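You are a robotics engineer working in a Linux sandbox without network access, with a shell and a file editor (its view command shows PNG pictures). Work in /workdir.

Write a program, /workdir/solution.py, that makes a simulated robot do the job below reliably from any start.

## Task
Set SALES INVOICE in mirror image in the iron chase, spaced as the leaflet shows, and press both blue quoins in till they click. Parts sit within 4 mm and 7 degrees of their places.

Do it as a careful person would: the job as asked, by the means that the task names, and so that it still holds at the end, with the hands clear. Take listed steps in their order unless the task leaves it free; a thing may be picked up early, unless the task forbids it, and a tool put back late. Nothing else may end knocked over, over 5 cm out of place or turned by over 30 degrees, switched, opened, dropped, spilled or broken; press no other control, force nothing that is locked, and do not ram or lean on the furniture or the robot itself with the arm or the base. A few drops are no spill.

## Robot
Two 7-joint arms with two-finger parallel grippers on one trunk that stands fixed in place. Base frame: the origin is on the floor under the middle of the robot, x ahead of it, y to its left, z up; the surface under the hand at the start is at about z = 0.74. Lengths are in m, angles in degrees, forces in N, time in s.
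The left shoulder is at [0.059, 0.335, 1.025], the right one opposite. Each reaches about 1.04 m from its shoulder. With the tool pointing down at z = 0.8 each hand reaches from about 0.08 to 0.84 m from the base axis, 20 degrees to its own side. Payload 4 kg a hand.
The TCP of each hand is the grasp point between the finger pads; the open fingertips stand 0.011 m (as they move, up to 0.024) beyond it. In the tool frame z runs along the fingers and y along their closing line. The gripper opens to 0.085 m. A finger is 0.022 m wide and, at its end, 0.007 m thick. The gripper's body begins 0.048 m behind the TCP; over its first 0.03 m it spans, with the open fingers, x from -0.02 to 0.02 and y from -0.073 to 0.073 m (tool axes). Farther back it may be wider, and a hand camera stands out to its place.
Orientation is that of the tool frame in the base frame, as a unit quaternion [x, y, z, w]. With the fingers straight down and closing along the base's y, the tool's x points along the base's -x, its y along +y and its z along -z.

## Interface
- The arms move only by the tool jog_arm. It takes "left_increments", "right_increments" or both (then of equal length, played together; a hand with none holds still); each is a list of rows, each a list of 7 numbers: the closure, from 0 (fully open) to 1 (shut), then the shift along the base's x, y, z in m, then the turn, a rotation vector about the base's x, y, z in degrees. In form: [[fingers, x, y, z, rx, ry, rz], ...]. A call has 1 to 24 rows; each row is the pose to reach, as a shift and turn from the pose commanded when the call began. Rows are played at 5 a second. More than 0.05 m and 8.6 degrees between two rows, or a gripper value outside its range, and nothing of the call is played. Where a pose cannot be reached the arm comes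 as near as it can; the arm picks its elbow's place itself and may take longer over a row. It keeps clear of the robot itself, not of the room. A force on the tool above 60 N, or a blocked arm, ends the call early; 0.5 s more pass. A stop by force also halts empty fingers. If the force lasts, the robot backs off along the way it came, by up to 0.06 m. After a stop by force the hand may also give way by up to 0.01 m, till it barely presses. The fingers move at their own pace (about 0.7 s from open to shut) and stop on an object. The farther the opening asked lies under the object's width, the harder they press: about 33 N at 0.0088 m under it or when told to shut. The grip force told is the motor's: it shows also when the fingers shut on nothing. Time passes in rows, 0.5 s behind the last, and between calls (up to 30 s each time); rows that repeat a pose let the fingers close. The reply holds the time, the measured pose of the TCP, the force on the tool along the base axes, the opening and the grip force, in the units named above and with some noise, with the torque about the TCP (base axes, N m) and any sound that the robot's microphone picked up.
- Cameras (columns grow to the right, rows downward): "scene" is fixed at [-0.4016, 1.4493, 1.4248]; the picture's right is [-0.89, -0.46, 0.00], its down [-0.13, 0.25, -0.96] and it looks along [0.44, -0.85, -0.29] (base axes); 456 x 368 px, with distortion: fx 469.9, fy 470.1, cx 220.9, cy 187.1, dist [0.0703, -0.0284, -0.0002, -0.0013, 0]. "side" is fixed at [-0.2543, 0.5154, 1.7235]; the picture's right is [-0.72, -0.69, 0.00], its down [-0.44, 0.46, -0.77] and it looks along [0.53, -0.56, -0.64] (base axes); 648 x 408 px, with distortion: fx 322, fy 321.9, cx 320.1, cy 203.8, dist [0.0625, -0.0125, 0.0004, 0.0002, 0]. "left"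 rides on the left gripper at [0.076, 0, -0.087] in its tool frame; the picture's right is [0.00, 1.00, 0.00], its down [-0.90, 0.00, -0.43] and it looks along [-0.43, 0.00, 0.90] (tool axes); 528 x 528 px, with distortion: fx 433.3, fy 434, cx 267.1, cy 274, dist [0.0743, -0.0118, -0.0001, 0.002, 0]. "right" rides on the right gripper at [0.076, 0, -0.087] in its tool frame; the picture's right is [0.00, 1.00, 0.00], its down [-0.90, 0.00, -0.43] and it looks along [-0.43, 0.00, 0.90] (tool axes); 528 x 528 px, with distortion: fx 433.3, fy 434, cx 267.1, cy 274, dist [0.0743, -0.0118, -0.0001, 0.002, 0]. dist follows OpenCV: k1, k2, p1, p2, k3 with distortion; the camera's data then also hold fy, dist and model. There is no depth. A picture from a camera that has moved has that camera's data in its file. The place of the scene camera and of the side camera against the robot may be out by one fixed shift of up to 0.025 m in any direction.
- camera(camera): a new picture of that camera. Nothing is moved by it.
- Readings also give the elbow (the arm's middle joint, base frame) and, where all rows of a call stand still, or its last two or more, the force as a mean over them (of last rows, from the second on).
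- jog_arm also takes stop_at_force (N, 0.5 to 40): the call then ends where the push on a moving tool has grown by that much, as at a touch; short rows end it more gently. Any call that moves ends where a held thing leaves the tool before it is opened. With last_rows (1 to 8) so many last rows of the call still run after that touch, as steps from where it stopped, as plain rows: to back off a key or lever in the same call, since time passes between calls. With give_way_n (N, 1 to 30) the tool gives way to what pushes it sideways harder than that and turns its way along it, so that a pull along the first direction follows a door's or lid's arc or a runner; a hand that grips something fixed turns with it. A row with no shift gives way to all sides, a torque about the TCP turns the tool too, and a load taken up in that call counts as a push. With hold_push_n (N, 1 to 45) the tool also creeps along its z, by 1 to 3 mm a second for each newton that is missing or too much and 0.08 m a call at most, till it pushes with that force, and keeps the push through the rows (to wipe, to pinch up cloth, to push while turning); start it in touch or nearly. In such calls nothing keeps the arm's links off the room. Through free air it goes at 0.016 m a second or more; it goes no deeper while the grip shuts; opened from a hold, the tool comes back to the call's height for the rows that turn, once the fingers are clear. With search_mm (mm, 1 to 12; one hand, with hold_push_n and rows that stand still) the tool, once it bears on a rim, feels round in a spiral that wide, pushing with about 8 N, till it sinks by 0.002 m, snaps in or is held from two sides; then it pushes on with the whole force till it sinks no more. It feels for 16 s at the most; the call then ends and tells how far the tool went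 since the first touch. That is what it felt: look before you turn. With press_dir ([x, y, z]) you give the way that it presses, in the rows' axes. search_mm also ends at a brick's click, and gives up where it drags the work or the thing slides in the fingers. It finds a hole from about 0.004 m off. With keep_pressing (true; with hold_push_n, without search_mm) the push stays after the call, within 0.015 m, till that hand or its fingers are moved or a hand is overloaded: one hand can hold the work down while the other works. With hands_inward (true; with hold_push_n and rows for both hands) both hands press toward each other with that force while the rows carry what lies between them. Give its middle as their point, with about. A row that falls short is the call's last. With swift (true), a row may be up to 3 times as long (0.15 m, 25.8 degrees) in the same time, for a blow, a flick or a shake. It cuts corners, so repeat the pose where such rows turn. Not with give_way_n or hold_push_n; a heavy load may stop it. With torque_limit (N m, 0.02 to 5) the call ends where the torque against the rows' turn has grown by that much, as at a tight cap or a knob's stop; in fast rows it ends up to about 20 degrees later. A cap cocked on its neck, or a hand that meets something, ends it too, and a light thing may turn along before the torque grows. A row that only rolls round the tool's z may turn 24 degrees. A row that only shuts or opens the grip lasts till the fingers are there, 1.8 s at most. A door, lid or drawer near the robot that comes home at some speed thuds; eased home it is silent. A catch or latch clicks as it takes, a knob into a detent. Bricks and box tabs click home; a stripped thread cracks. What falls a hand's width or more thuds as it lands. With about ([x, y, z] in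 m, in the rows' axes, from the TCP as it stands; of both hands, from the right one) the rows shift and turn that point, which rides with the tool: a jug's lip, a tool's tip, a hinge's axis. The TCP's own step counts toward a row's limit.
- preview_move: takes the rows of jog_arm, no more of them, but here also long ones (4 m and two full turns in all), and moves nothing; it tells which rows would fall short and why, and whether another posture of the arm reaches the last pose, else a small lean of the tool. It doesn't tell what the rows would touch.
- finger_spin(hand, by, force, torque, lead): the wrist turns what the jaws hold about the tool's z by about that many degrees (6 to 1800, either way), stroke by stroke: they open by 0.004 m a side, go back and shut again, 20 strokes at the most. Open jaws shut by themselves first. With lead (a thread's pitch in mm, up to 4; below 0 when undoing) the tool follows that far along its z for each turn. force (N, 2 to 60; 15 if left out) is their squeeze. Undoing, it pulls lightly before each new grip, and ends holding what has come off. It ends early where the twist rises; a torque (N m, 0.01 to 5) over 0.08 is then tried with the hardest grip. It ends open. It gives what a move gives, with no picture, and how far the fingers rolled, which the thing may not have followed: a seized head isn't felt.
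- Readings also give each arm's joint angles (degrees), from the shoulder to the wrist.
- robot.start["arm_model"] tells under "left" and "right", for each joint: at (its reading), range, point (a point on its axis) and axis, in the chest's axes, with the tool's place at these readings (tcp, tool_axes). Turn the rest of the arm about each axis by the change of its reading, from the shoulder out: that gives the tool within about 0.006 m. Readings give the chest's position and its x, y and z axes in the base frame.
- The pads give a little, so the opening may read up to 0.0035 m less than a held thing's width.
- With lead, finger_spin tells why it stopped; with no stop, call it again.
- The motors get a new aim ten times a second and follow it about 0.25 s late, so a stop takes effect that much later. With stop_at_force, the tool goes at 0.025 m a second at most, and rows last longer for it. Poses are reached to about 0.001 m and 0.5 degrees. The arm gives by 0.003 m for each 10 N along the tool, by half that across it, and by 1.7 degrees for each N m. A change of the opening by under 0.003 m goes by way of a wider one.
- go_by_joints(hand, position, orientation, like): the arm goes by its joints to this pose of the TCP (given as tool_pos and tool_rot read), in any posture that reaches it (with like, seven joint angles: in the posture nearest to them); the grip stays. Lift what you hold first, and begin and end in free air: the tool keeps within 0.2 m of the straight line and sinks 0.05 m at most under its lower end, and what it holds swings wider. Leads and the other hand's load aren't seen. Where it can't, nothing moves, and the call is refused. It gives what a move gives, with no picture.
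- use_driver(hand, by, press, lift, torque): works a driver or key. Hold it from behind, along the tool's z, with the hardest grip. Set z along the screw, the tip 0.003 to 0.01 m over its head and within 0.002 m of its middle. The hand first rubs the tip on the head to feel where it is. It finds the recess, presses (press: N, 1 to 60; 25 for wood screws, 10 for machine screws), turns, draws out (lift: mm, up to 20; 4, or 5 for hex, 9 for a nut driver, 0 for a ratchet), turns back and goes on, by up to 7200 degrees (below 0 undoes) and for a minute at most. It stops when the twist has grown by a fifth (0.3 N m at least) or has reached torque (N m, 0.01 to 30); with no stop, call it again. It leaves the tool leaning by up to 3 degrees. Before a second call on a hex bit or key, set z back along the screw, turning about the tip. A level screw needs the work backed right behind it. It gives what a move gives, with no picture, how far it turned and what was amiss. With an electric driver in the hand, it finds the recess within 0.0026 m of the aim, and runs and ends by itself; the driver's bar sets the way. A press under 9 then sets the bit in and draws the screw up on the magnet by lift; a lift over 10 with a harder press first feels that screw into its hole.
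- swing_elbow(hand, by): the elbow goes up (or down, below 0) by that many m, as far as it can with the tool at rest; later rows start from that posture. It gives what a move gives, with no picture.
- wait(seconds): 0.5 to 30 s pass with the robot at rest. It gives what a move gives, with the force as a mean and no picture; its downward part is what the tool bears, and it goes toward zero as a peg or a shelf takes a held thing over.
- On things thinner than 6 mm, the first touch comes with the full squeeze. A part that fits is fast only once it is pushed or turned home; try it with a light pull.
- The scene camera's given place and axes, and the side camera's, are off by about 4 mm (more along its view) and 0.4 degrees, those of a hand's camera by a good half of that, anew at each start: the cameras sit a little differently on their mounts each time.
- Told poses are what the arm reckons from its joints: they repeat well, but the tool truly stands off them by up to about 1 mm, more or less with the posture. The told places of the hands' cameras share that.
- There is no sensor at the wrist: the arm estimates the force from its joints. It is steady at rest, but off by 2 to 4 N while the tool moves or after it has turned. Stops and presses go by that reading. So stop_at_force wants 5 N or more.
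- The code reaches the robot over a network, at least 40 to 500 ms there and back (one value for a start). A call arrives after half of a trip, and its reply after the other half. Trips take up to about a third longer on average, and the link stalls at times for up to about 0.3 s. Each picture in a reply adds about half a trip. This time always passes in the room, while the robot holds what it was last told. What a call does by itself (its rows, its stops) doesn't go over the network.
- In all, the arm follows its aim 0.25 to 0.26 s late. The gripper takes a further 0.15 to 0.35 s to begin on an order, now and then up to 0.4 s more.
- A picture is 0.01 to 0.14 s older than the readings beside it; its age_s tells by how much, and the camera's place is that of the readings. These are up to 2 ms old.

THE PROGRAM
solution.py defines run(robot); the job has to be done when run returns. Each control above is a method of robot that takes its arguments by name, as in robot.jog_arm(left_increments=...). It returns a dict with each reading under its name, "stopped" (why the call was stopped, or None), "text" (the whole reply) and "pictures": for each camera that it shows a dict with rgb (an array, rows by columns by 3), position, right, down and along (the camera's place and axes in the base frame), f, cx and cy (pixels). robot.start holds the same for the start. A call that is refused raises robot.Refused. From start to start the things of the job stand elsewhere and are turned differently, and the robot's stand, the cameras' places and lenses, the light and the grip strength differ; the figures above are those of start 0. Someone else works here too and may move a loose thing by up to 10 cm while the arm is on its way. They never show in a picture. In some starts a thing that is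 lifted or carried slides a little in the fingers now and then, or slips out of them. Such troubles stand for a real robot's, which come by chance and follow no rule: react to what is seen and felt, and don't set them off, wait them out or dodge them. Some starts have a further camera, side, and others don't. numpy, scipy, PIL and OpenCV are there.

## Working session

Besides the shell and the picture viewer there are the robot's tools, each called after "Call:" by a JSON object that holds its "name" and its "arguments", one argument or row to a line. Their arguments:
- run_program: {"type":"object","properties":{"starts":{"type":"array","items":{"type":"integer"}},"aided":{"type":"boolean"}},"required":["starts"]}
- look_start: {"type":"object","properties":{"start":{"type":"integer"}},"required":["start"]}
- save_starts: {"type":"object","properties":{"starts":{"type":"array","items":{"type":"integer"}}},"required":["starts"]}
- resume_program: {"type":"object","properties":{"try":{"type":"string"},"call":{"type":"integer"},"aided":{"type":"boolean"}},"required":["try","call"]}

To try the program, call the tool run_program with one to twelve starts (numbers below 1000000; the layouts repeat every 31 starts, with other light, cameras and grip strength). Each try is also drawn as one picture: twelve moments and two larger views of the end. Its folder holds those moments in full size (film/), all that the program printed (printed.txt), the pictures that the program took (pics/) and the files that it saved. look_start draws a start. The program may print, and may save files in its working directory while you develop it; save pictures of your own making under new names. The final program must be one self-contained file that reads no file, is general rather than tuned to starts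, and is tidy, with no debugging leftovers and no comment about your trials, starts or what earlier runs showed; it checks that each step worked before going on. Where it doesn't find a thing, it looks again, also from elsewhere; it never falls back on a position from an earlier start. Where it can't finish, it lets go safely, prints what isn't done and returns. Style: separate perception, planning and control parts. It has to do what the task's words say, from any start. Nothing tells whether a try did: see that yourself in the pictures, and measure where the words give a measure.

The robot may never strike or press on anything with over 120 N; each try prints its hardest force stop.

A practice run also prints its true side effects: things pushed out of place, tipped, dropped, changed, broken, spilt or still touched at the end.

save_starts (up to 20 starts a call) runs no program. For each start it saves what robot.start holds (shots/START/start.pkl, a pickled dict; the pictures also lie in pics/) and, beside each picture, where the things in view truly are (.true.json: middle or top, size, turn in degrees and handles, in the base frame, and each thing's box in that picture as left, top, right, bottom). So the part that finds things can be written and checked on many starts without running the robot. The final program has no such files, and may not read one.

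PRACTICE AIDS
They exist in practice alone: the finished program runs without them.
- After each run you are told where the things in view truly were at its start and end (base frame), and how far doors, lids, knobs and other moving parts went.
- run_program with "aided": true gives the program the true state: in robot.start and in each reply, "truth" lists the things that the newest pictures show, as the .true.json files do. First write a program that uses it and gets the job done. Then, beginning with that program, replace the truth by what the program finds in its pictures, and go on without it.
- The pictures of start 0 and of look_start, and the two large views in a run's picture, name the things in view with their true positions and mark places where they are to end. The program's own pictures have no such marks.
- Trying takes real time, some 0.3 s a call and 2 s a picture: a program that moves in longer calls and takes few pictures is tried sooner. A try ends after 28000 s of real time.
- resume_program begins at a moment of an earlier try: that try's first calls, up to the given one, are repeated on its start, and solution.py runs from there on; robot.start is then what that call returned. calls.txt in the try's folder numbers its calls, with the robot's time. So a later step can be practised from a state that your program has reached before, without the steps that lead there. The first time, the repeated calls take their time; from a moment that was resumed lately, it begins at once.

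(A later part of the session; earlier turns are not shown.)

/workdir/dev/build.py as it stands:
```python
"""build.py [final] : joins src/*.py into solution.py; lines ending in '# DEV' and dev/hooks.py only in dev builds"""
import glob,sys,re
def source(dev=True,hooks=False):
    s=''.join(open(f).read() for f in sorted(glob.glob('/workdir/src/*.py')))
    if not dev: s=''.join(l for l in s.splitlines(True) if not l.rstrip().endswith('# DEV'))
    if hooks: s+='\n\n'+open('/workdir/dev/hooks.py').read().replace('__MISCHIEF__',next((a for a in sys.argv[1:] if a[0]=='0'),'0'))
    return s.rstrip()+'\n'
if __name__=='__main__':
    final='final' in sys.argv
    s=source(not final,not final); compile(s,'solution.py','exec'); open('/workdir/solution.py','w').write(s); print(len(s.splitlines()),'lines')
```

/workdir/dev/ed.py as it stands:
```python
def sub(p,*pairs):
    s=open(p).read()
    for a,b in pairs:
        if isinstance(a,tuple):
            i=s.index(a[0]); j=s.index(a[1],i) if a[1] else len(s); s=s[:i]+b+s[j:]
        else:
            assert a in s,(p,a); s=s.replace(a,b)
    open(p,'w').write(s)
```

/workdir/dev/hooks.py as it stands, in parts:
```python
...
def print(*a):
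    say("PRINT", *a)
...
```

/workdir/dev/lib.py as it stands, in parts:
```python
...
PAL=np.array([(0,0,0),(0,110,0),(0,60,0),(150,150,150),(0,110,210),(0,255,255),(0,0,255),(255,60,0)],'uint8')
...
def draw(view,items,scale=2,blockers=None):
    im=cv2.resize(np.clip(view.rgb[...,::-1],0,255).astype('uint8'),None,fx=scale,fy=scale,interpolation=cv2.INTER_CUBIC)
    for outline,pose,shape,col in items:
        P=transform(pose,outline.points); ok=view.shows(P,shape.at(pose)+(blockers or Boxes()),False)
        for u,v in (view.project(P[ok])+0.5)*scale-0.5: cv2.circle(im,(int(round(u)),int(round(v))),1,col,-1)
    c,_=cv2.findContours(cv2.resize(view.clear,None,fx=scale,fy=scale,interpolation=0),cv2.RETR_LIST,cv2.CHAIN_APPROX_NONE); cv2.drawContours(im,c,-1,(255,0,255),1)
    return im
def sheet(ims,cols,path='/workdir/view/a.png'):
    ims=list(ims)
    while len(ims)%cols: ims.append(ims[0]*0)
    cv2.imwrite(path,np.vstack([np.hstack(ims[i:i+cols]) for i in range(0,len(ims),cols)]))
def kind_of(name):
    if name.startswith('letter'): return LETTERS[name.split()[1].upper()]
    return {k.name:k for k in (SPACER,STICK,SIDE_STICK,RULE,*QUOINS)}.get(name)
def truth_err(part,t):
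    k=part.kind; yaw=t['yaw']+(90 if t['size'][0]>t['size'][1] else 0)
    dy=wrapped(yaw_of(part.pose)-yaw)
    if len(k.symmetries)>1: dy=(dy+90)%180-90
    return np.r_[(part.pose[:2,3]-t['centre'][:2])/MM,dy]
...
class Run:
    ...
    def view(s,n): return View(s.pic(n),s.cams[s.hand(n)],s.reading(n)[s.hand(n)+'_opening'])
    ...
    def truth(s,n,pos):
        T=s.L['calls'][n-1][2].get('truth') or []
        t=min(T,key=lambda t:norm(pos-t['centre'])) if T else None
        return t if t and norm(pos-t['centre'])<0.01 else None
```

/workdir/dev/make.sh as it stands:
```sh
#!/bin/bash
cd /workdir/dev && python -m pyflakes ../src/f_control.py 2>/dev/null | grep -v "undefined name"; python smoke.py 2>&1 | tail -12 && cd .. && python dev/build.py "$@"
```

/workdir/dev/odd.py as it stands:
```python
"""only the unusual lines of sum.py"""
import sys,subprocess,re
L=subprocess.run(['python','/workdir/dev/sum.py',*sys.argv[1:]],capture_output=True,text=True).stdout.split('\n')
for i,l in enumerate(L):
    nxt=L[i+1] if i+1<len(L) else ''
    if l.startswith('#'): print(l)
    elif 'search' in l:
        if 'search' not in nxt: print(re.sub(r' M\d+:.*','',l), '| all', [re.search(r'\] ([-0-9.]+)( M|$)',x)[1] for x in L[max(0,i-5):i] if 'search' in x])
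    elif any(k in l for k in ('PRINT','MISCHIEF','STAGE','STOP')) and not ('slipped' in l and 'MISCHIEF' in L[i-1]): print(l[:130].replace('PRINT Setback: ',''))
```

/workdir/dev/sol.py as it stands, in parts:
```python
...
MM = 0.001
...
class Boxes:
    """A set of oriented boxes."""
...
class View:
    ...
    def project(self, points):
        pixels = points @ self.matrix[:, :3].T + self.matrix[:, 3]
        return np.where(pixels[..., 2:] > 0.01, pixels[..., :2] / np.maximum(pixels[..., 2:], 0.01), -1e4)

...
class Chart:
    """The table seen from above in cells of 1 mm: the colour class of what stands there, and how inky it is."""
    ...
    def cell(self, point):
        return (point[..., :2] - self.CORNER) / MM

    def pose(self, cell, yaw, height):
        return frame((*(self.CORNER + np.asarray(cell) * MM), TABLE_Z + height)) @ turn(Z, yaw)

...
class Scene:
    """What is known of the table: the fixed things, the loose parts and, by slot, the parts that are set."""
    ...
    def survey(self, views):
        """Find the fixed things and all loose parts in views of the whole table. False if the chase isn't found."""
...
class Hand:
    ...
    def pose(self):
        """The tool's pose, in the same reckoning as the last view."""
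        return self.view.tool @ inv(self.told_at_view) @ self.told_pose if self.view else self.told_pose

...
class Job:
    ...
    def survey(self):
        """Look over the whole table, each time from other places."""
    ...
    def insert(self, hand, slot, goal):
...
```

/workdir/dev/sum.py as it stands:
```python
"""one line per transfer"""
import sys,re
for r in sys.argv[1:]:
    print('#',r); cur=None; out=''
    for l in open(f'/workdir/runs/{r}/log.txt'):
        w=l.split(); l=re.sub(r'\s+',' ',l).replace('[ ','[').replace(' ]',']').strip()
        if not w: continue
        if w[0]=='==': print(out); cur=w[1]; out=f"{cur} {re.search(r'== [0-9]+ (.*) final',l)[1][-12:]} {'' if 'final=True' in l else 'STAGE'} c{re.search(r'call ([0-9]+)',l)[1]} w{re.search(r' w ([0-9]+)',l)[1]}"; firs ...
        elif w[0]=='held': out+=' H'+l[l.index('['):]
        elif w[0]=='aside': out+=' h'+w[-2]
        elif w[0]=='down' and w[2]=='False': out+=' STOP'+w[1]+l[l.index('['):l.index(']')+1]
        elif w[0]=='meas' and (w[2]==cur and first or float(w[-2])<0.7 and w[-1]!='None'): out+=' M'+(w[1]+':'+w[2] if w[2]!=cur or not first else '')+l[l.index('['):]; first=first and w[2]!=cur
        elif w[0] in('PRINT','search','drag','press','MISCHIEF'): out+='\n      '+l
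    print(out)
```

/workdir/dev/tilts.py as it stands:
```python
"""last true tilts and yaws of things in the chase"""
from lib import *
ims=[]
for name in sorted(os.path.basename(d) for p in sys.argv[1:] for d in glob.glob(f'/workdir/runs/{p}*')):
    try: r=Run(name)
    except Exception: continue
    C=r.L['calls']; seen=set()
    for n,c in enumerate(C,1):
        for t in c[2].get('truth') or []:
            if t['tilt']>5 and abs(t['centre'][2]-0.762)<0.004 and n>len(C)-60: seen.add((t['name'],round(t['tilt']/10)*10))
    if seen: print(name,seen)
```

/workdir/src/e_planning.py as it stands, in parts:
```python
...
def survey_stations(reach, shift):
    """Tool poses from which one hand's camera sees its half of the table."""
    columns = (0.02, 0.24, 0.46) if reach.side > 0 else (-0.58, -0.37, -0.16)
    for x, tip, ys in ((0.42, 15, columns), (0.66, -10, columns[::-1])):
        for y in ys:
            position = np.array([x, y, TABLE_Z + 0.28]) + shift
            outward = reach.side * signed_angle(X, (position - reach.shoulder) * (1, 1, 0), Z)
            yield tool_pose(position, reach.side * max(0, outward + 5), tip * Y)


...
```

View /workdir/view/a.png

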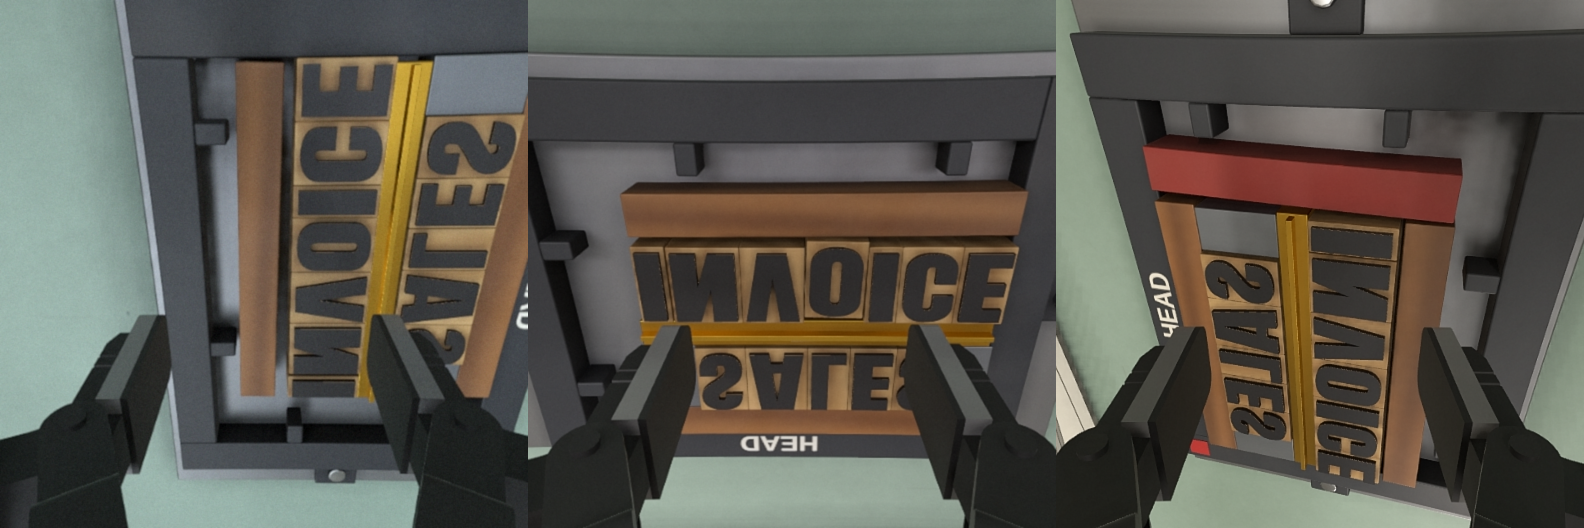

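```bash
cd /workdir && dev/make.sh && cd dev && timeout 500 python t3.py 016_start15 016_start47 2>&1 | tail -12 | cut -c1-220
```

```text
smoke ok
1905 lines
long spacing stick 5 [] 0.0
brass rule 1 [([0, 0, 1], True)] 0.4
brass rule 3 [([0, -1, 0], True), ([0, 0, 1], True)] 0.5
brass rule 5 [([0, -1, 0], True), ([0, 0, 1], True)] 0.6
long quoin 1 [([0, 0, 1], True)] 0.4
long quoin 3 [([0, -1, 0], True), ([0, 0, 1], True)] 0.5
long quoin 5 [([0, 1, 0], True), ([0, 0, 1], True)] 0.4
short quoin 1 [([0, 0, 1], True)] 0.3
short quoin 3 [([0, 0, 1], True)] 0.2
short quoin 5 [([0, -1, 0], True), ([0, 0, 1], True)] 0.6
[None, 5, 5, 10, 10, 10, 5, 5, 20, 0, 0, 25, 0, 0, 0, 5, 0, 0, 0, 0]
016_start47 survey 8.9 19 1
```

```bash
cd /workdir/dev && cat > t12.py <<'E'
"""offline survey against the truth"""
from lib import *
from multiprocessing import Pool
def one(name):
    try: r=Run(name)
    except Exception: return ''
    N=[k for k,c in enumerate(r.L['calls'],1) if c[0]=='camera'][:12]
    for c in r.cams.values(): c.offset=np.zeros(3)
    T={tuple(t['centre']):t for n in N for t in r.L['calls'][n-1][2].get('truth') or []}
    s=Scene(); t0=time.process_time(); s.survey([r.view(n) for n in N]); out=[]
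    for t in T.values():
        k=kind_of(t['name'])
        if not k: continue
        p=min(s.loose,key=lambda p:norm(p.pose[:3,3]-t['centre'])); e=truth_err(p,t)
        if norm(e[:2])>8: out.append(('missed',t['name'],t['centre'][:2]))
        elif p.kind is not k: out.append(('wrong',t['name'],p.kind.name))
        elif abs(e[2])>8 and k.name[-1]!='N': out.append(('yaw',t['name'],round(e[2])))
    return f'{name} {len(s.loose)} unk {len(s.unknown)} {time.process_time()-t0:.0f}s {out}'
if __name__=='__main__':
    print('\n'.join(Pool(2).map(one,sorted(os.path.basename(d) for p in sys.argv[1:] for d in glob.glob(f'/workdir/runs/{p}*')))))
E
timeout 570 python t12.py 013 015 016
```

```text
013_start3 20 unk 4 20s []
013_start6 20 unk 0 18s []
013_start7 19 unk 1 19s [('missed', 'letter i block', [0.536, 0.4])]
013_start8 20 unk 1 20s []
015_start10 20 unk 0 19s []
015_start11 19 unk 0 19s [('missed', 'letter e block', [0.57, 0.414])]
015_start13 20 unk 0 17s [('missed', 'letter n block', [0.599, 0.398])]
015_start14 20 unk 0 18s []
015_start15 20 unk 1 18s []
015_start16 19 unk 1 17s [('missed', 'letter l block', [0.571, 0.384])]
015_start17 20 unk 0 17s []
015_start18 19 unk 1 17s [('missed', 'letter i block', [0.533, 0.381])]
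016_start10 20 unk 0 18s []
016_start15 20 unk 1 18s []
016_start19 20 unk 0 17s []
016_start34 20 unk 4 16s []
016_start35 20 unk 0 17s []
016_start45 20 unk 0 18s []
016_start47 19 unk 1 15s [('missed', 'letter l block', [0.571, 0.384])]
016_start49 19 unk 2 15s [('missed', 'letter i block', [0.533, 0.381])]
```

```bash
cd /workdir/dev && cat > tmp.py <<'E'
from lib import *
ims=[];crops=[]
for name,P in (('015_start11',(0.57,0.414)),('016_start47',(0.571,0.384)),('016_start49',(0.533,0.381))):
    r=Run(name); N=[k for k,c in enumerate(r.L['calls'],1) if c[0]=='camera'][:12]
    for c in r.cams.values(): c.offset=np.zeros(3)
    V=[r.view(n) for n in N]; ch=Chart(); ch.draw(V,Boxes()); im=PAL[ch.cover].copy(); cv2.circle(im,tuple(ch.cell(np.array(P)).astype(int)),35,(255,255,255),2)
    ims.append(cv2.resize(im[300:1500,50:850].transpose(1,0,2)[::-1,::-1],None,fx=.5,fy=.5,interpolation=0))
    row=[]
    for v in V:
        u=v.project(np.array([[*P,0.76]]))[0]
        if (u>0).all() and (u<528).all(): row.append(cv2.resize(cv2.getRectSubPix(np.uint8(v.rgb[...,::-1]*(0.6+0.4*v.clear[...,None])),(100,100),tuple(u)),(150,150)))
    crops.append(np.hstack((row+[row[0]*0]*4)[:4]))
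sheet([np.vstack(p) for p in zip(ims,crops)],3)
E
python tmp.py
```

```text
(no output)
```

View /workdir/view/a.png

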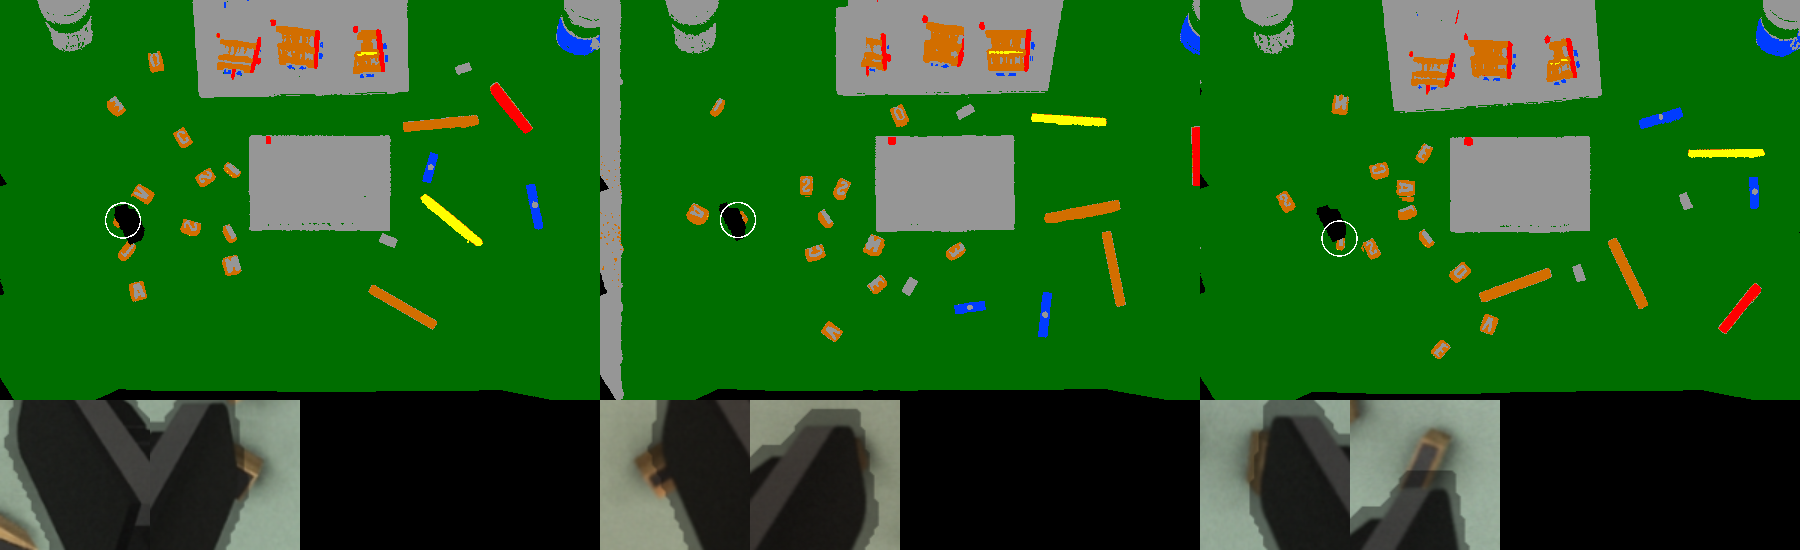

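```bash
cd /workdir && python - <<'E'
import sys; sys.path.insert(0,'/workdir/dev')
from ed import sub
sub('/workdir/src/e_planning.py',('columns = (0.02, 0.24, 0.46) if reach.side > 0 else (-0.58, -0.37, -0.16)','columns = np.linspace(0.02, 0.46, 4) if reach.side > 0 else np.linspace(-0.58, -0.16, 4)'))
sub('/workdir/dev/t12.py',("[:12]","[:12 if name<'017' else 16]"))
E
dev/make.sh
```

```text
smoke ok
1905 lines
```

Call:
{"name": "run_program", "arguments": {
  "starts": [15,47,41,42,44,48,38,39],
  "aided": true
}}

```text
start 15: the program ran to its end; ended at 820 s after 480 calls; force stops 0; side effects: none; picture: runs/017_start15/film.png
truly, at the start (base frame, m): letter s block middle [0.73, 0.305, 0.752], turned -126.0 degrees; letter a block middle [0.629, 0.49, 0.752], turned 38.0 degrees; letter l block middle [0.821, 0.253, 0.752], turned 128.0 degrees; letter e block middle [0.578, -0.099, 0.752], turned -177.0 degrees; letter s block middle [0.63, 0.182, 0.752], turned 135.0 degrees; letter i block middle [0.746, 0.165, 0.752], turned 56.0 degrees; letter n block middle [0.71, 0.227, 0.752], turned -136.0 degrees; letter v block middle [0.409, 0.056, 0.752], turned -38.0 degrees; letter o block middle [0.624, 0.341, 0.752], turned -146.0 degrees; letter i block middle [0.514, 0.363, 0.752], turned -161.0 degrees; letter c block middle [0.571, 0.15, 0.752], turned -153.0 degrees; letter e block middle [0.525, 0.042, 0.752], turned -154.0 degrees; lead spacer middle [0.633, -0.418, 0.749], turned -78.0 degrees; lead spacer middle [0.639, -0.211, 0.749], turned 9.0 degrees; long spacing stick middle [0.832, -0.174, 0.749], turned 96.0 degrees; long spacing stick middle [0.89, -0.399, 0.749], turned -179.0 degrees
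truly, at the end (base frame, m): letter s block middle [0.732, 0.033, 0.764], turned -90.0 degrees; letter a block middle [0.732, -0.03, 0.764], turned -90.0 degrees; letter l block middle [0.732, -0.007, 0.764], turned -90.0 degrees; letter e block middle [0.685, 0.053, 0.764], turned -90.0 degrees; letter s block middle [0.732, -0.054, 0.764], turned -90.0 degrees; letter i block middle [0.685, 0.014, 0.764], turned 90.0 degrees; letter n block middle [0.685, -0.057, 0.764], turned -90.0 degrees; letter v block middle [0.685, -0.03, 0.764], turned -90.0 degrees; letter o block middle [0.685, -0.005, 0.764], turned 90.0 degrees; letter i block middle [0.685, -0.079, 0.764], turned 90.0 degrees; letter c block middle [0.685, 0.032, 0.764], turned -90.0 degrees; letter e block middle [0.732, 0.012, 0.764], turned -90.0 degrees; lead spacer middle [0.732, 0.054, 0.761], turned 90.0 degrees; lead spacer middle [0.732, -0.075, 0.761], turned -90.0 degrees; long spacing stick middle [0.659, -0.011, 0.761], turned 90.0 degrees; long spacing stick middle [0.757, -0.011, 0.761], turned -90.0 degrees
Setback: the lead spacer was not between the fingers 
cpu 78 set 20 locked 2

start 47: the program ran to its end; ended at 891 s after 458 calls; force stops 0; side effects: none; picture: runs/017_start47/film.png
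truly, at the start (base frame, m): letter s block middle [0.64, 0.246, 0.752], turned 90.0 degrees; letter a block middle [0.585, 0.465, 0.752], turned 151.0 degrees; letter l block middle [0.571, 0.384, 0.752], turned -144.0 degrees; letter e block middle [0.442, 0.104, 0.752], turned 38.0 degrees; letter s block middle [0.634, 0.175, 0.752], turned -114.0 degrees; letter i block middle [0.574, 0.208, 0.752], turned -57.0 degrees; letter n block middle [0.521, 0.111, 0.752], turned -114.0 degrees; letter v block middle [0.348, 0.195, 0.752], turned 142.0 degrees; letter o block middle [0.781, 0.059, 0.752], turned -67.0 degrees; letter i block middle [0.798, 0.424, 0.752], turned -120.0 degrees; letter c block middle [0.506, 0.229, 0.752], turned -162.0 degrees; letter e block middle [0.509, -0.052, 0.752], turned -144.0 degrees; lead spacer middle [0.438, 0.04, 0.749], turned -120.0 degrees; lead spacer middle [0.788, -0.072, 0.749], turned -152.0 degrees; long spacing stick middle [0.473, -0.367, 0.749], turned 11.0 degrees; long spacing stick middle [0.587, -0.305, 0.749], turned -79.0 degrees
truly, at the end (base frame, m): letter s block middle [0.682, 0.033, 0.764], turned -90.0 degrees; letter a block middle [0.682, -0.03, 0.764], turned -90.0 degrees; letter l block middle [0.682, -0.007, 0.764], turned -90.0 degrees; letter e block middle [0.635, 0.053, 0.764], turned -90.0 degrees; letter s block middle [0.682, -0.054, 0.764], turned -90.0 degrees; letter i block middle [0.635, 0.014, 0.764], turned 90.0 degrees; letter n block middle [0.635, -0.057, 0.764], turned -90.0 degrees; letter v block middle [0.635, -0.03, 0.764], turned -90.0 degrees; letter o block middle [0.635, -0.005, 0.764], turned -90.0 degrees; letter i block middle [0.635, -0.078, 0.764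], turned -90.0 degrees; letter c block middle [0.635, 0.032, 0.764], turned -90.0 degrees; letter e block middle [0.682, 0.012, 0.764], turned -90.0 degrees; lead spacer middle [0.682, 0.054, 0.761], turned 90.0 degrees; lead spacer middle [0.682, -0.076, 0.761], turned 90.0 degrees; long spacing stick middle [0.707, -0.011, 0.761], turned -90.0 degrees; long spacing stick middle [0.609, -0.011, 0.761], turned -90.0 degrees
Setback: the letter A slipped out of the fingers
Setback: the letter O slipped out of the fingers
Setback: the short quoin slipped out of the fingers 
cpu 104 set 20 locked 2

start 41: the program ran to its end; ended at 833 s after 451 calls; force stops 0; side effects: none; picture: runs/017_start41/film.png
truly, at the start (base frame, m): letter s block middle [0.776, 0.082, 0.752], turned -3.0 degrees; letter a block middle [0.4, 0.058, 0.752], turned 170.0 degrees; letter l block middle [0.503, 0.014, 0.752], turned 158.0 degrees; letter e block middle [0.669, 0.111, 0.752], turned 29.0 degrees; letter s block middle [0.446, 0.118, 0.752], turned -157.0 degrees; letter i block middle [0.672, 0.344, 0.752], turned 158.0 degrees; letter n block middle [0.395, -0.024, 0.752], turned 71.0 degrees; letter v block middle [0.614, 0.134, 0.752], turned 124.0 degrees; letter o block middle [0.599, 0.266, 0.752], turned 22.0 degrees; letter i block middle [0.67, 0.191, 0.752], turned -120.0 degrees; letter c block middle [0.535, 0.275, 0.752], turned -148.0 degrees; letter e block middle [0.735, 0.385, 0.752], turned -146.0 degrees; lead spacer middle [0.396, -0.313, 0.749], turned 135.0 degrees; lead spacer middle [0.689, -0.267, 0.749], turned 104.0 degrees; long spacing stick middle [0.61, -0.467, 0.749], turned 172.0 degrees; long spacing stick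 middle [0.377, -0.158, 0.749], turned -81.0 degrees
truly, at the end (base frame, m): letter s block middle [0.682, -0.104, 0.764], turned -90.0 degrees; letter a block middle [0.682, -0.08, 0.764], turned -90.0 degrees; letter l block middle [0.682, -0.057, 0.764], turned -90.0 degrees; letter e block middle [0.682, -0.038, 0.764], turned -90.0 degrees; letter s block middle [0.682, -0.017, 0.764], turned -90.0 degrees; letter i block middle [0.635, -0.036, 0.764], turned -90.0 degrees; letter n block middle [0.635, -0.107, 0.764], turned -90.0 degrees; letter v block middle [0.635, -0.08, 0.764], turned -90.0 degrees; letter o block middle [0.633, -0.055, 0.764], turned 90.0 degrees; letter i block middle [0.635, -0.128, 0.764], turned -90.0 degrees; letter c block middle [0.635, -0.018, 0.764], turned -90.0 degrees; letter e block middle [0.635, 0.003, 0.764], turned -90.0 degrees; lead spacer middle [0.682, -0.125, 0.761], turned -90.0 degrees; lead spacer middle [0.682, 0.004, 0.761], turned -90.0 degrees; long spacing stick middle [0.707, -0.061, 0.761], turned 90.0 degrees; long spacing stick middle [0.608, -0.061, 0.761], turned -90.0 degrees
Setback: the lead spacer slipped out of the fingers 
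cpu 83 set 20 locked 2

start 42: the program ran to its end; ended at 1046 s after 495 calls; force stops 0; side effects: none; picture: runs/017_start42/film.png
truly, at the start (base frame, m): letter s block middle [0.556, 0.279, 0.752], turned -17.0 degrees; letter a block middle [0.428, 0.384, 0.752], turned -76.0 degrees; letter l block middle [0.509, 0.406, 0.752], turned -128.0 degrees; letter e block middle [0.798, 0.427, 0.752], turned -52.0 degrees; letter s block middle [0.655, 0.249, 0.752], turned -146.0 degrees; letter i block middle [0.544, 0.2, 0.752], turned 118.0 degrees; letter n block middle [0.48, 0.196, 0.752], turned -75.0 degrees; letter v block middle [0.622, 0.375, 0.752], turned -32.0 degrees; letter o block middle [0.886, 0.349, 0.752], turned -80.0 degrees; letter i block middle [0.67, 0.194, 0.752], turned 141.0 degrees; letter c block middle [0.734, 0.294, 0.752], turned 123.0 degrees; letter e block middle [0.57, 0.414, 0.752], turned 168.0 degrees; lead spacer middle [0.873, -0.266, 0.749], turned -160.0 degrees; lead spacer middle [0.528, -0.117, 0.749], turned -21.0 degrees; long spacing stick middle [0.396, -0.146, 0.749], turned -120.0 degrees; long spacing stick middle [0.763, -0.221, 0.749], turned 95.0 degrees
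truly, at the end (base frame, m): letter s block middle [0.682, -0.006, 0.764], turned -90.0 degrees; letter a block middle [0.682, 0.02, 0.764], turned -90.0 degrees; letter l block middle [0.682, 0.043, 0.764], turned -90.0 degrees; letter e block middle [0.635, 0.103, 0.764], turned -90.0 degrees; letter s block middle [0.682, 0.083, 0.764], turned -90.0 degrees; letter i block middle [0.635, 0.063, 0.764], turned -90.0 degrees; letter n block middle [0.635, -0.007, 0.764], turned -90.0 degrees; letter v block middle [0.635, 0.02, 0.764], turned -90.0 degrees; letter o block middle [0.635, 0.045, 0.764], turned -90.0 degrees; letter i block middle [0.635, -0.028, 0.764], turned -91.0 degrees; letter c block middle [0.635, 0.081, 0.764], turned -90.0 degrees; letter e block middle [0.682, 0.062, 0.764], turned -90.0 degrees; lead spacer middle [0.682, -0.027, 0.761], turned -90.0 degrees; lead spacer middle [0.682, 0.103, 0.761], turned 90.0 degrees; long spacing stick middle [0.707, 0.038, 0.761], turned 90.0 degrees; long spacing stick middle [0.608, 0.038, 0.761], turned 90.0 degrees
Setback: the brass rule is no longer where it was
Setback: the brass rule was not between the fingers
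Setback: the red side stick slipped out of the fingers 
cpu 107 set 20 locked 2

start 44: the program ran to its end; ended at 958 s after 547 calls; force stops 0; side effects: none; picture: runs/017_start44/film.png
truly, at the start (base frame, m): letter s block middle [0.532, 0.091, 0.752], turned -125.0 degrees; letter a block middle [0.565, 0.34, 0.752], turned 48.0 degrees; letter l block middle [0.72, 0.508, 0.752], turned 158.0 degrees; letter e block middle [0.655, 0.522, 0.752], turned 4.0 degrees; letter s block middle [0.788, 0.3, 0.752], turned 158.0 degrees; letter i block middle [0.664, 0.419, 0.752], turned 12.0 degrees; letter n block middle [0.599, 0.398, 0.752], turned 86.0 degrees; letter v block middle [0.829, 0.152, 0.752], turned -35.0 degrees; letter o block middle [0.669, 0.28, 0.752], turned -75.0 degrees; letter i block middle [0.726, 0.296, 0.752], turned -104.0 degrees; letter c block middle [0.762, 0.378, 0.752], turned -68.0 degrees; letter e block middle [0.555, 0.213, 0.752], turned 132.0 degrees; lead spacer middle [0.728, -0.266, 0.749], turned -57.0 degrees; lead spacer middle [0.836, -0.34, 0.749], turned -9.0 degrees; long spacing stick middle [0.613, -0.187, 0.749], turned -55.0 degrees; long spacing stick middle [0.488, 0.031, 0.749], turned 177.0 degrees
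truly, at the end (base frame, m): letter s block middle [0.732, 0.083, 0.764], turned -90.0 degrees; letter a block middle [0.732, 0.02, 0.764], turned -90.0 degrees; letter l block middle [0.732, 0.043, 0.764], turned -90.0 degrees; letter e block middle [0.732, 0.062, 0.764], turned -90.0 degrees; letter s block middle [0.732, -0.005, 0.764], turned -90.0 degrees; letter i block middle [0.685, 0.063, 0.764], turned 90.0 degrees; letter n block middle [0.685, -0.007, 0.764], turned -90.0 degrees; letter v block middle [0.685, 0.02, 0.764], turned -90.0 degrees; letter o block middle [0.685, 0.045, 0.764], turned 90.0 degrees; letter i block middle [0.684, -0.029, 0.764], turned 90.0 degrees; letter c block middle [0.685, 0.081, 0.764], turned -90.0 degrees; letter e block middle [0.685, 0.103, 0.764], turned -90.0 degrees; lead spacer middle [0.732, 0.103, 0.761], turned -90.0 degrees; lead spacer middle [0.732, -0.027, 0.761], turned 90.0 degrees; long spacing stick middle [0.659, 0.038, 0.761], turned -90.0 degrees; long spacing stick middle [0.757, 0.038, 0.761], turned 90.0 degrees
Setback: the letter C slipped out of the fingers
Setback: the letter N slipped out of the fingers 
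cpu 111 set 20 locked 2

start 48: the program ran to its end; ended at 873 s after 432 calls; force stops 0; side effects: none; picture: runs/017_start48/film.png
truly, at the start (base frame, m): letter s block middle [0.844, 0.171, 0.752], turned 114.0 degrees; letter a block middle [0.596, 0.326, 0.752], turned -67.0 degrees; letter l block middle [0.446, 0.132, 0.752], turned 89.0 degrees; letter e block middle [0.531, 0.108, 0.752], turned 52.0 degrees; letter s block middle [0.518, 0.428, 0.752], turned 18.0 degrees; letter i block middle [0.431, -0.055, 0.752], turned -70.0 degrees; letter n block middle [0.46, 0.059, 0.752], turned 120.0 degrees; letter v block middle [0.615, 0.226, 0.752], turned -160.0 degrees; letter o block middle [0.738, 0.125, 0.752], turned -172.0 degrees; letter i block middle [0.533, 0.279, 0.752], turned 166.0 degrees; letter c block middle [0.607, 0.151, 0.752], turned 3.0 degrees; letter e block middle [0.357, 0.222, 0.752], turned 1.0 degrees; lead spacer middle [0.637, -0.522, 0.749], turned 81.0 degrees; lead spacer middle [0.467, -0.192, 0.749], turned -118.0 degrees; long spacing stick middle [0.402, -0.425, 0.749], turned 127.0 degrees; long spacing stick middle [0.579, -0.558, 0.749], turned -87.0 degrees
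truly, at the end (base frame, m): letter s block middle [0.682, -0.105, 0.764], turned -90.0 degrees; letter a block middle [0.682, -0.08, 0.764], turned -90.0 degrees; letter l block middle [0.682, -0.057, 0.764], turned -90.0 degrees; letter e block middle [0.682, -0.038, 0.764], turned -90.0 degrees; letter s block middle [0.682, -0.017, 0.764], turned -90.0 degrees; letter i block middle [0.635, -0.128, 0.764], turned -90.0 degrees; letter n block middle [0.635, -0.107, 0.764], turned -90.0 degrees; letter v block middle [0.635, -0.08, 0.764], turned -90.0 degrees; letter o block middle [0.635, -0.055, 0.764], turned 90.0 degrees; letter i block middle [0.635, -0.037, 0.764], turned -90.0 degrees; letter c block middle [0.635, -0.019, 0.764], turned -90.0 degrees; letter e block middle [0.635, 0.003, 0.764], turned -90.0 degrees; lead spacer middle [0.682, -0.127, 0.761], turned -90.0 degrees; lead spacer middle [0.682, 0.003, 0.761], turned 90.0 degrees; long spacing stick middle [0.707, -0.062, 0.761], turned -90.0 degrees; long spacing stick middle [0.609, -0.062, 0.761], turned -90.0 degrees
Setback: the long spacing stick slipped out of the fingers
Setback: there is no clear way
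Setback: the long quoin slipped out of the fingers 
cpu 77 set 20 locked 2

start 38: the program ran to its end; ended at 940 s after 506 calls; force stops 0; side effects: none; picture: runs/017_start38/film.png
truly, at the start (base frame, m): letter s block middle [0.634, 0.189, 0.752], turned -109.0 degrees; letter a block middle [0.776, 0.237, 0.752], turned 113.0 degrees; letter l block middle [0.478, 0.292, 0.752], turned 89.0 degrees; letter e block middle [0.468, -0.223, 0.752], turned -119.0 degrees; letter s block middle [0.477, 0.176, 0.752], turned 128.0 degrees; letter i block middle [0.773, 0.092, 0.752], turned -163.0 degrees; letter n block middle [0.435, 0.117, 0.752], turned -65.0 degrees; letter v block middle [0.569, 0.274, 0.752], turned -104.0 degrees; letter o block middle [0.875, 0.273, 0.752], turned -114.0 degrees; letter i block middle [0.536, 0.4, 0.752], turned 78.0 degrees; letter c block middle [0.724, 0.106, 0.752], turned 42.0 degrees; letter e block middle [0.523, 0.096, 0.752], turned 67.0 degrees; lead spacer middle [0.453, -0.306, 0.749], turned 18.0 degrees; lead spacer middle [0.522, -0.254, 0.749], turned -37.0 degrees; long spacing stick middle [0.379, -0.405, 0.749], turned 127.0 degrees; long spacing stick middle [0.649, -0.367, 0.749], turned -102.0 degrees
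truly, at the end (base frame, m): letter s block middle [0.682, -0.104, 0.764], turned -90.0 degrees; letter a block middle [0.682, -0.08, 0.764], turned -90.0 degrees; letter l block middle [0.682, -0.057, 0.764], turned -90.0 degrees; letter e block middle [0.635, 0.003, 0.764], turned -90.0 degrees; letter s block middle [0.682, -0.017, 0.764], turned -90.0 degrees; letter i block middle [0.635, -0.129, 0.764], turned -90.0 degrees; letter n block middle [0.635, -0.107, 0.764], turned -90.0 degrees; letter v block middle [0.635, -0.08, 0.764], turned -90.0 degrees; letter o block middle [0.635, -0.055, 0.764], turned -90.0 degrees; letter i block middle [0.635, -0.036, 0.764], turned -90.0 degrees; letter c block middle [0.635, -0.018, 0.764], turned -90.0 degrees; letter e block middle [0.682, -0.038, 0.764], turned -90.0 degrees; lead spacer middle [0.682, 0.004, 0.761], turned 96.0 degrees; lead spacer middle [0.682, -0.125, 0.761], turned 90.0 degrees; long spacing stick middle [0.707, -0.061, 0.761], turned 90.0 degrees; long spacing stick middle [0.608, -0.061, 0.761], turned 90.0 degrees
Setback: the long spacing stick was not between the fingers
Setback: the lead spacer slipped out of the fingers
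Setback: the letter I slipped out of the fingers
Setback: the long spacing stick slipped out of the fingers 
cpu 123 set 20 locked 2

start 39: the program ran to its end; ended at 721 s after 443 calls; force stops 0; side effects: none; picture: runs/017_start39/film.png
truly, at the start (base frame, m): letter s block middle [0.693, 0.441, 0.752], turned -176.0 degrees; letter a block middle [0.631, 0.325, 0.752], turned 79.0 degrees; letter l block middle [0.664, 0.27, 0.752], turned 10.0 degrees; letter e block middle [0.708, 0.203, 0.752], turned -13.0 degrees; letter s block middle [0.425, 0.447, 0.752], turned 20.0 degrees; letter i block middle [0.408, 0.08, 0.752], turned -8.0 degrees; letter n block middle [0.746, 0.329, 0.752], turned 53.0 degrees; letter v block middle [0.492, 0.324, 0.752], turned 122.0 degrees; letter o block middle [0.686, 0.388, 0.752], turned -111.0 degrees; letter i block middle [0.771, 0.127, 0.752], turned -38.0 degrees; letter c block middle [0.652, 0.192, 0.752], turned 48.0 degrees; letter e block middle [0.788, 0.072, 0.752], turned 107.0 degrees; lead spacer middle [0.717, -0.268, 0.749], turned -171.0 degrees; lead spacer middle [0.421, -0.13, 0.749], turned 145.0 degrees; long spacing stick middle [0.782, -0.099, 0.749], turned -80.0 degrees; long spacing stick middle [0.63, -0.333, 0.749], turned -114.0 degrees
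truly, at the end (base frame, m): letter s block middle [0.682, 0.033, 0.764], turned -90.0 degrees; letter a block middle [0.682, -0.03, 0.764], turned -90.0 degrees; letter l block middle [0.682, -0.007, 0.764], turned -90.0 degrees; letter e block middle [0.682, 0.012, 0.764], turned -90.0 degrees; letter s block middle [0.682, -0.054, 0.764], turned -90.0 degrees; letter i block middle [0.635, 0.014, 0.764], turned -90.0 degrees; letter n block middle [0.635, -0.057, 0.764], turned -90.0 degrees; letter v block middle [0.635, -0.03, 0.764], turned -90.0 degrees; letter o block middle [0.635, -0.005, 0.764], turned 90.0 degrees; letter i block middle [0.635, -0.079, 0.764], turned -90.0 degrees; letter c block middle [0.635, 0.032, 0.764], turned -90.0 degrees; letter e block middle [0.635, 0.053, 0.764], turned -90.0 degrees; lead spacer middle [0.682, -0.075, 0.761], turned 90.0 degrees; lead spacer middle [0.682, 0.054, 0.761], turned -90.0 degrees; long spacing stick middle [0.609, -0.011, 0.761], turned -90.0 degrees; long spacing stick middle [0.707, -0.011, 0.761], turned 90.0 degrees
 
cpu 51 set 20 locked 2
```

```bash
cd /workdir; rm -rf src_017; cp -r src src_017; cd dev; python tilts.py 017; cd ..; python dev/odd.py $(ls runs | grep ^017) | grep -v "stick 2 \|rule 2 " | sed 's/ | all.*//' | cut -c1-130
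```

```text
017_start38 {('lead spacer', 90)}
# 017_start15
      the lead spacer was not between the fingers
      search 60 lead spacer 4 [614.8 -368.3 749.3] [0.0, 0.0, 1.0] 0.96
4 etter L left STAGE c136 w18 H[-0.4 -0.1 -0.5 -0.9] 0.94 STOP143[0.2 0. 0.3]
16  stick right STAGE c368 w16 H[-0.2 0.5 0.3 -1.1] 0.56
18  quoin right STAGE c410 w18 H[-1.1 -1.2 0.7 -0.1] 0.68
# 017_start38
      the long spacing stick was not between the fingers
      search 44 long spacing stick 4 [431.1 -480.8 749.4] [-0.0, 0.0, 1.0] 1.76
      the lead spacer slipped out of the fingers
      search 75 lead spacer 4 [506.5 -137.9 749.3] [0.0, 0.0, 1.0] 0.84
5 etter A left STAGE c141 w26 H[0.7 -0. -0.4 -1.2] 0.97
      the letter I slipped out of the fingers
      search 285 letter I 4 [565. 193.8 747.2] [-1.0, -0.0, 0.05] 1.67
11 etter I left STAGE c290 w34 H[1.2 -0.1 3. -0.1] 0.99
      the long spacing stick slipped out of the fingers
      search 410 long spacing stick 4 [630. -363.5 749.5] [0.01, -0.0, 1.0] 1.79
# 017_start39
16  stick right STAGE c318 w16 H[0.9 -0.7 -0. 0.3] 0.93
18  quoin right STAGE c375 w18 H[1. 0.9 -0.8 0.4] 0.81
# 017_start41
      the lead spacer slipped out of the fingers
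      search 175 lead spacer 4 [410.2 -302.8 749.3] [0.0, -0.0, 1.0] 1.05
# 017_start42
      the brass rule is no longer where it was
      search 197 brass rule 4 [567.4 -243.7 751.6] [0.0, 0.0, 1.0] 1.4
      the brass rule was not between the fingers
      search 212 brass rule 4 [491.6 -233.4 751.6] [0.0, 0.0, 1.0] 1.48
      the red side stick slipped out of the fingers
      search 406 red side stick 4 [662.9 -52. 769.9] [0.0, -0.15, 0.99] 1.7
17 e stick left STAGE c407 w16 H[0.5 -0. -0.4 -0.3] 1.0
# 017_start44
6 etter S left STAGE c136 w22 H[-0.9 0. 0.2 -0.6] 0.95
      the letter C slipped out of the fingers
      search 271 letter C 4 [733.9 255. 751.7] [-1.0, 0.01, 0.0] 1.51
10 etter C left STAGE c274 w23 H[-0.4 0.8 -0.3 0.2] 0.97
10 etter C left STAGE c284 w34 H[-0.6 0. 0. -0.2] 0.83 STOP290[0.6 -0.4 1.3]
      the letter N slipped out of the fingers
      search 370 letter N 4 [630.5 330.6 751.6] [0.0, 0.0, 1.0] 1.77
# 017_start47
      the letter A slipped out of the fingers
      search 122 letter A 4 [605.1 356.1 751.6] [0.0, 0.0, 1.0] 1.63
      the letter O slipped out of the fingers
      search 288 letter O 4 [781.6 59.7 751.6] [0.0, 0.0, 1.0] 1.67
      the short quoin slipped out of the fingers
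      search 416 short quoin 4 [403.4 -76.6 751.3] [0.0, 0.0, 1.0] 1.15
19  quoin right  c418 w18 H[-0.5 0.1 1.3 -1.2] 0.82 h6.2 STOP424[0.7 0.5 11.6] H[-0.3 -0. 0.6 -0.3] 0.84 h5.8 M432:16[-0.3 -1.1] 0
# 017_start48
      the long spacing stick slipped out of the fingers
      search 44 long spacing stick 4 [380.7 -441.4 748.3] [1.0, 0.0, 0.0] 1.88
0  stick right STAGE c45 w18 H[0.1 -0.1 -1.3 -0.1] 1.0
      there is no clear way
0  stick right STAGE c57 w16 H[1.9 -0.3 1.1 0.2] 1.0
6 etter S left STAGE c161 w22 H[-1. -0. 0.5 -0.9] 0.9
      the long quoin slipped out of the fingers
      search 382 long quoin 4 [654.1 -263.6 751.3] [0.01, 0.0, 1.0] 1.31
```

```bash
cd /workdir/dev; cat > gw.py <<'E'
from lib import *
import collections
for name in sorted(os.path.basename(d) for d in glob.glob('/workdir/runs/01[3-9]*')):
    try: r=Run(name)
    except Exception: continue
    C=r.L['calls']; out=[]
    for e in r.L['events']:
        if e[0]!='plan' or e[2]!='lead spacer': continue
        _,n,k,h,pose,tool,goal,final=e
        t=r.truth(max(i for i in range(1,n+1) if C[i-1][0]=='camera'),pose[:3,3])
        o=[c[2].get(h+'_opening',0)/MM for c in C[n+1:n+9]]; o=[x for x in o if 18<x<20]
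        if len(o)>2 and t: out.append(f"{h[0]} t{t['tilt']} {np.mean(o):.2f}±{np.std(o):.2f}")
    print(name,out)
E
python gw.py
```

```text
013_start3 ['r t0 18.80±0.00', 'r t0 18.80±0.00']
013_start6 ['r t0 18.90±0.00', 'r t0 18.90±0.00']
013_start7 ['r t0 18.80±0.00', 'r t0 18.80±0.00']
013_start8 ['l t0 18.80±0.00', 'r t0 18.80±0.00']
015_start10 ['r t0 18.70±0.00', 'r t0 18.70±0.00', 'r t90 18.70±0.00', 'r t90 18.70±0.00']
015_start11 ['l t0 18.90±0.00']
015_start13 ['r t0 18.80±0.00']
015_start14 ['r t0 18.70±0.00', 'r t0 18.70±0.00', 'r t0 18.70±0.00']
015_start15 []
015_start16 ['l t0 18.70±0.00']
015_start17 ['r t0 18.90±0.00', 'r t0 18.90±0.00']
015_start18 ['l t0 18.80±0.00', 'r t0 18.80±0.00']
016_start10 ['r t0 18.70±0.00', 'r t0 18.70±0.00', 'r t90 18.70±0.00']
016_start15 ['r t0 18.70±0.00', 'r t0 18.70±0.00']
016_start19 ['l t0 18.70±0.00', 'r t0 18.70±0.00']
016_start34 ['r t0 18.90±0.00', 'r t0 18.90±0.00']
016_start35 ['l t0 18.80±0.00', 'r t0 18.80±0.00']
016_start45 ['r t0 18.80±0.00', 'r t0 18.80±0.00', 'r t0 18.80±0.00']
016_start47 ['l t0 18.80±0.00', 'r t90 18.80±0.00']
016_start49 ['l t0 18.80±0.00', 'r t0 18.80±0.00']
017_start15 ['r t0 18.70±0.00', 'r t0 18.70±0.00']
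017_start38 ['r t90 18.90±0.00', 'r t0 18.90±0.00']
017_start39 ['l t0 18.70±0.00', 'r t0 18.70±0.00']
017_start41 ['r t0 18.70±0.00', 'r t0 18.70±0.00']
017_start42 ['l t0 18.60±0.00']
017_start44 ['r t0 18.70±0.00']
017_start47 ['l t0 18.80±0.00']
017_start48 ['r t0 18.90±0.00', 'r t0 18.90±0.00']
```

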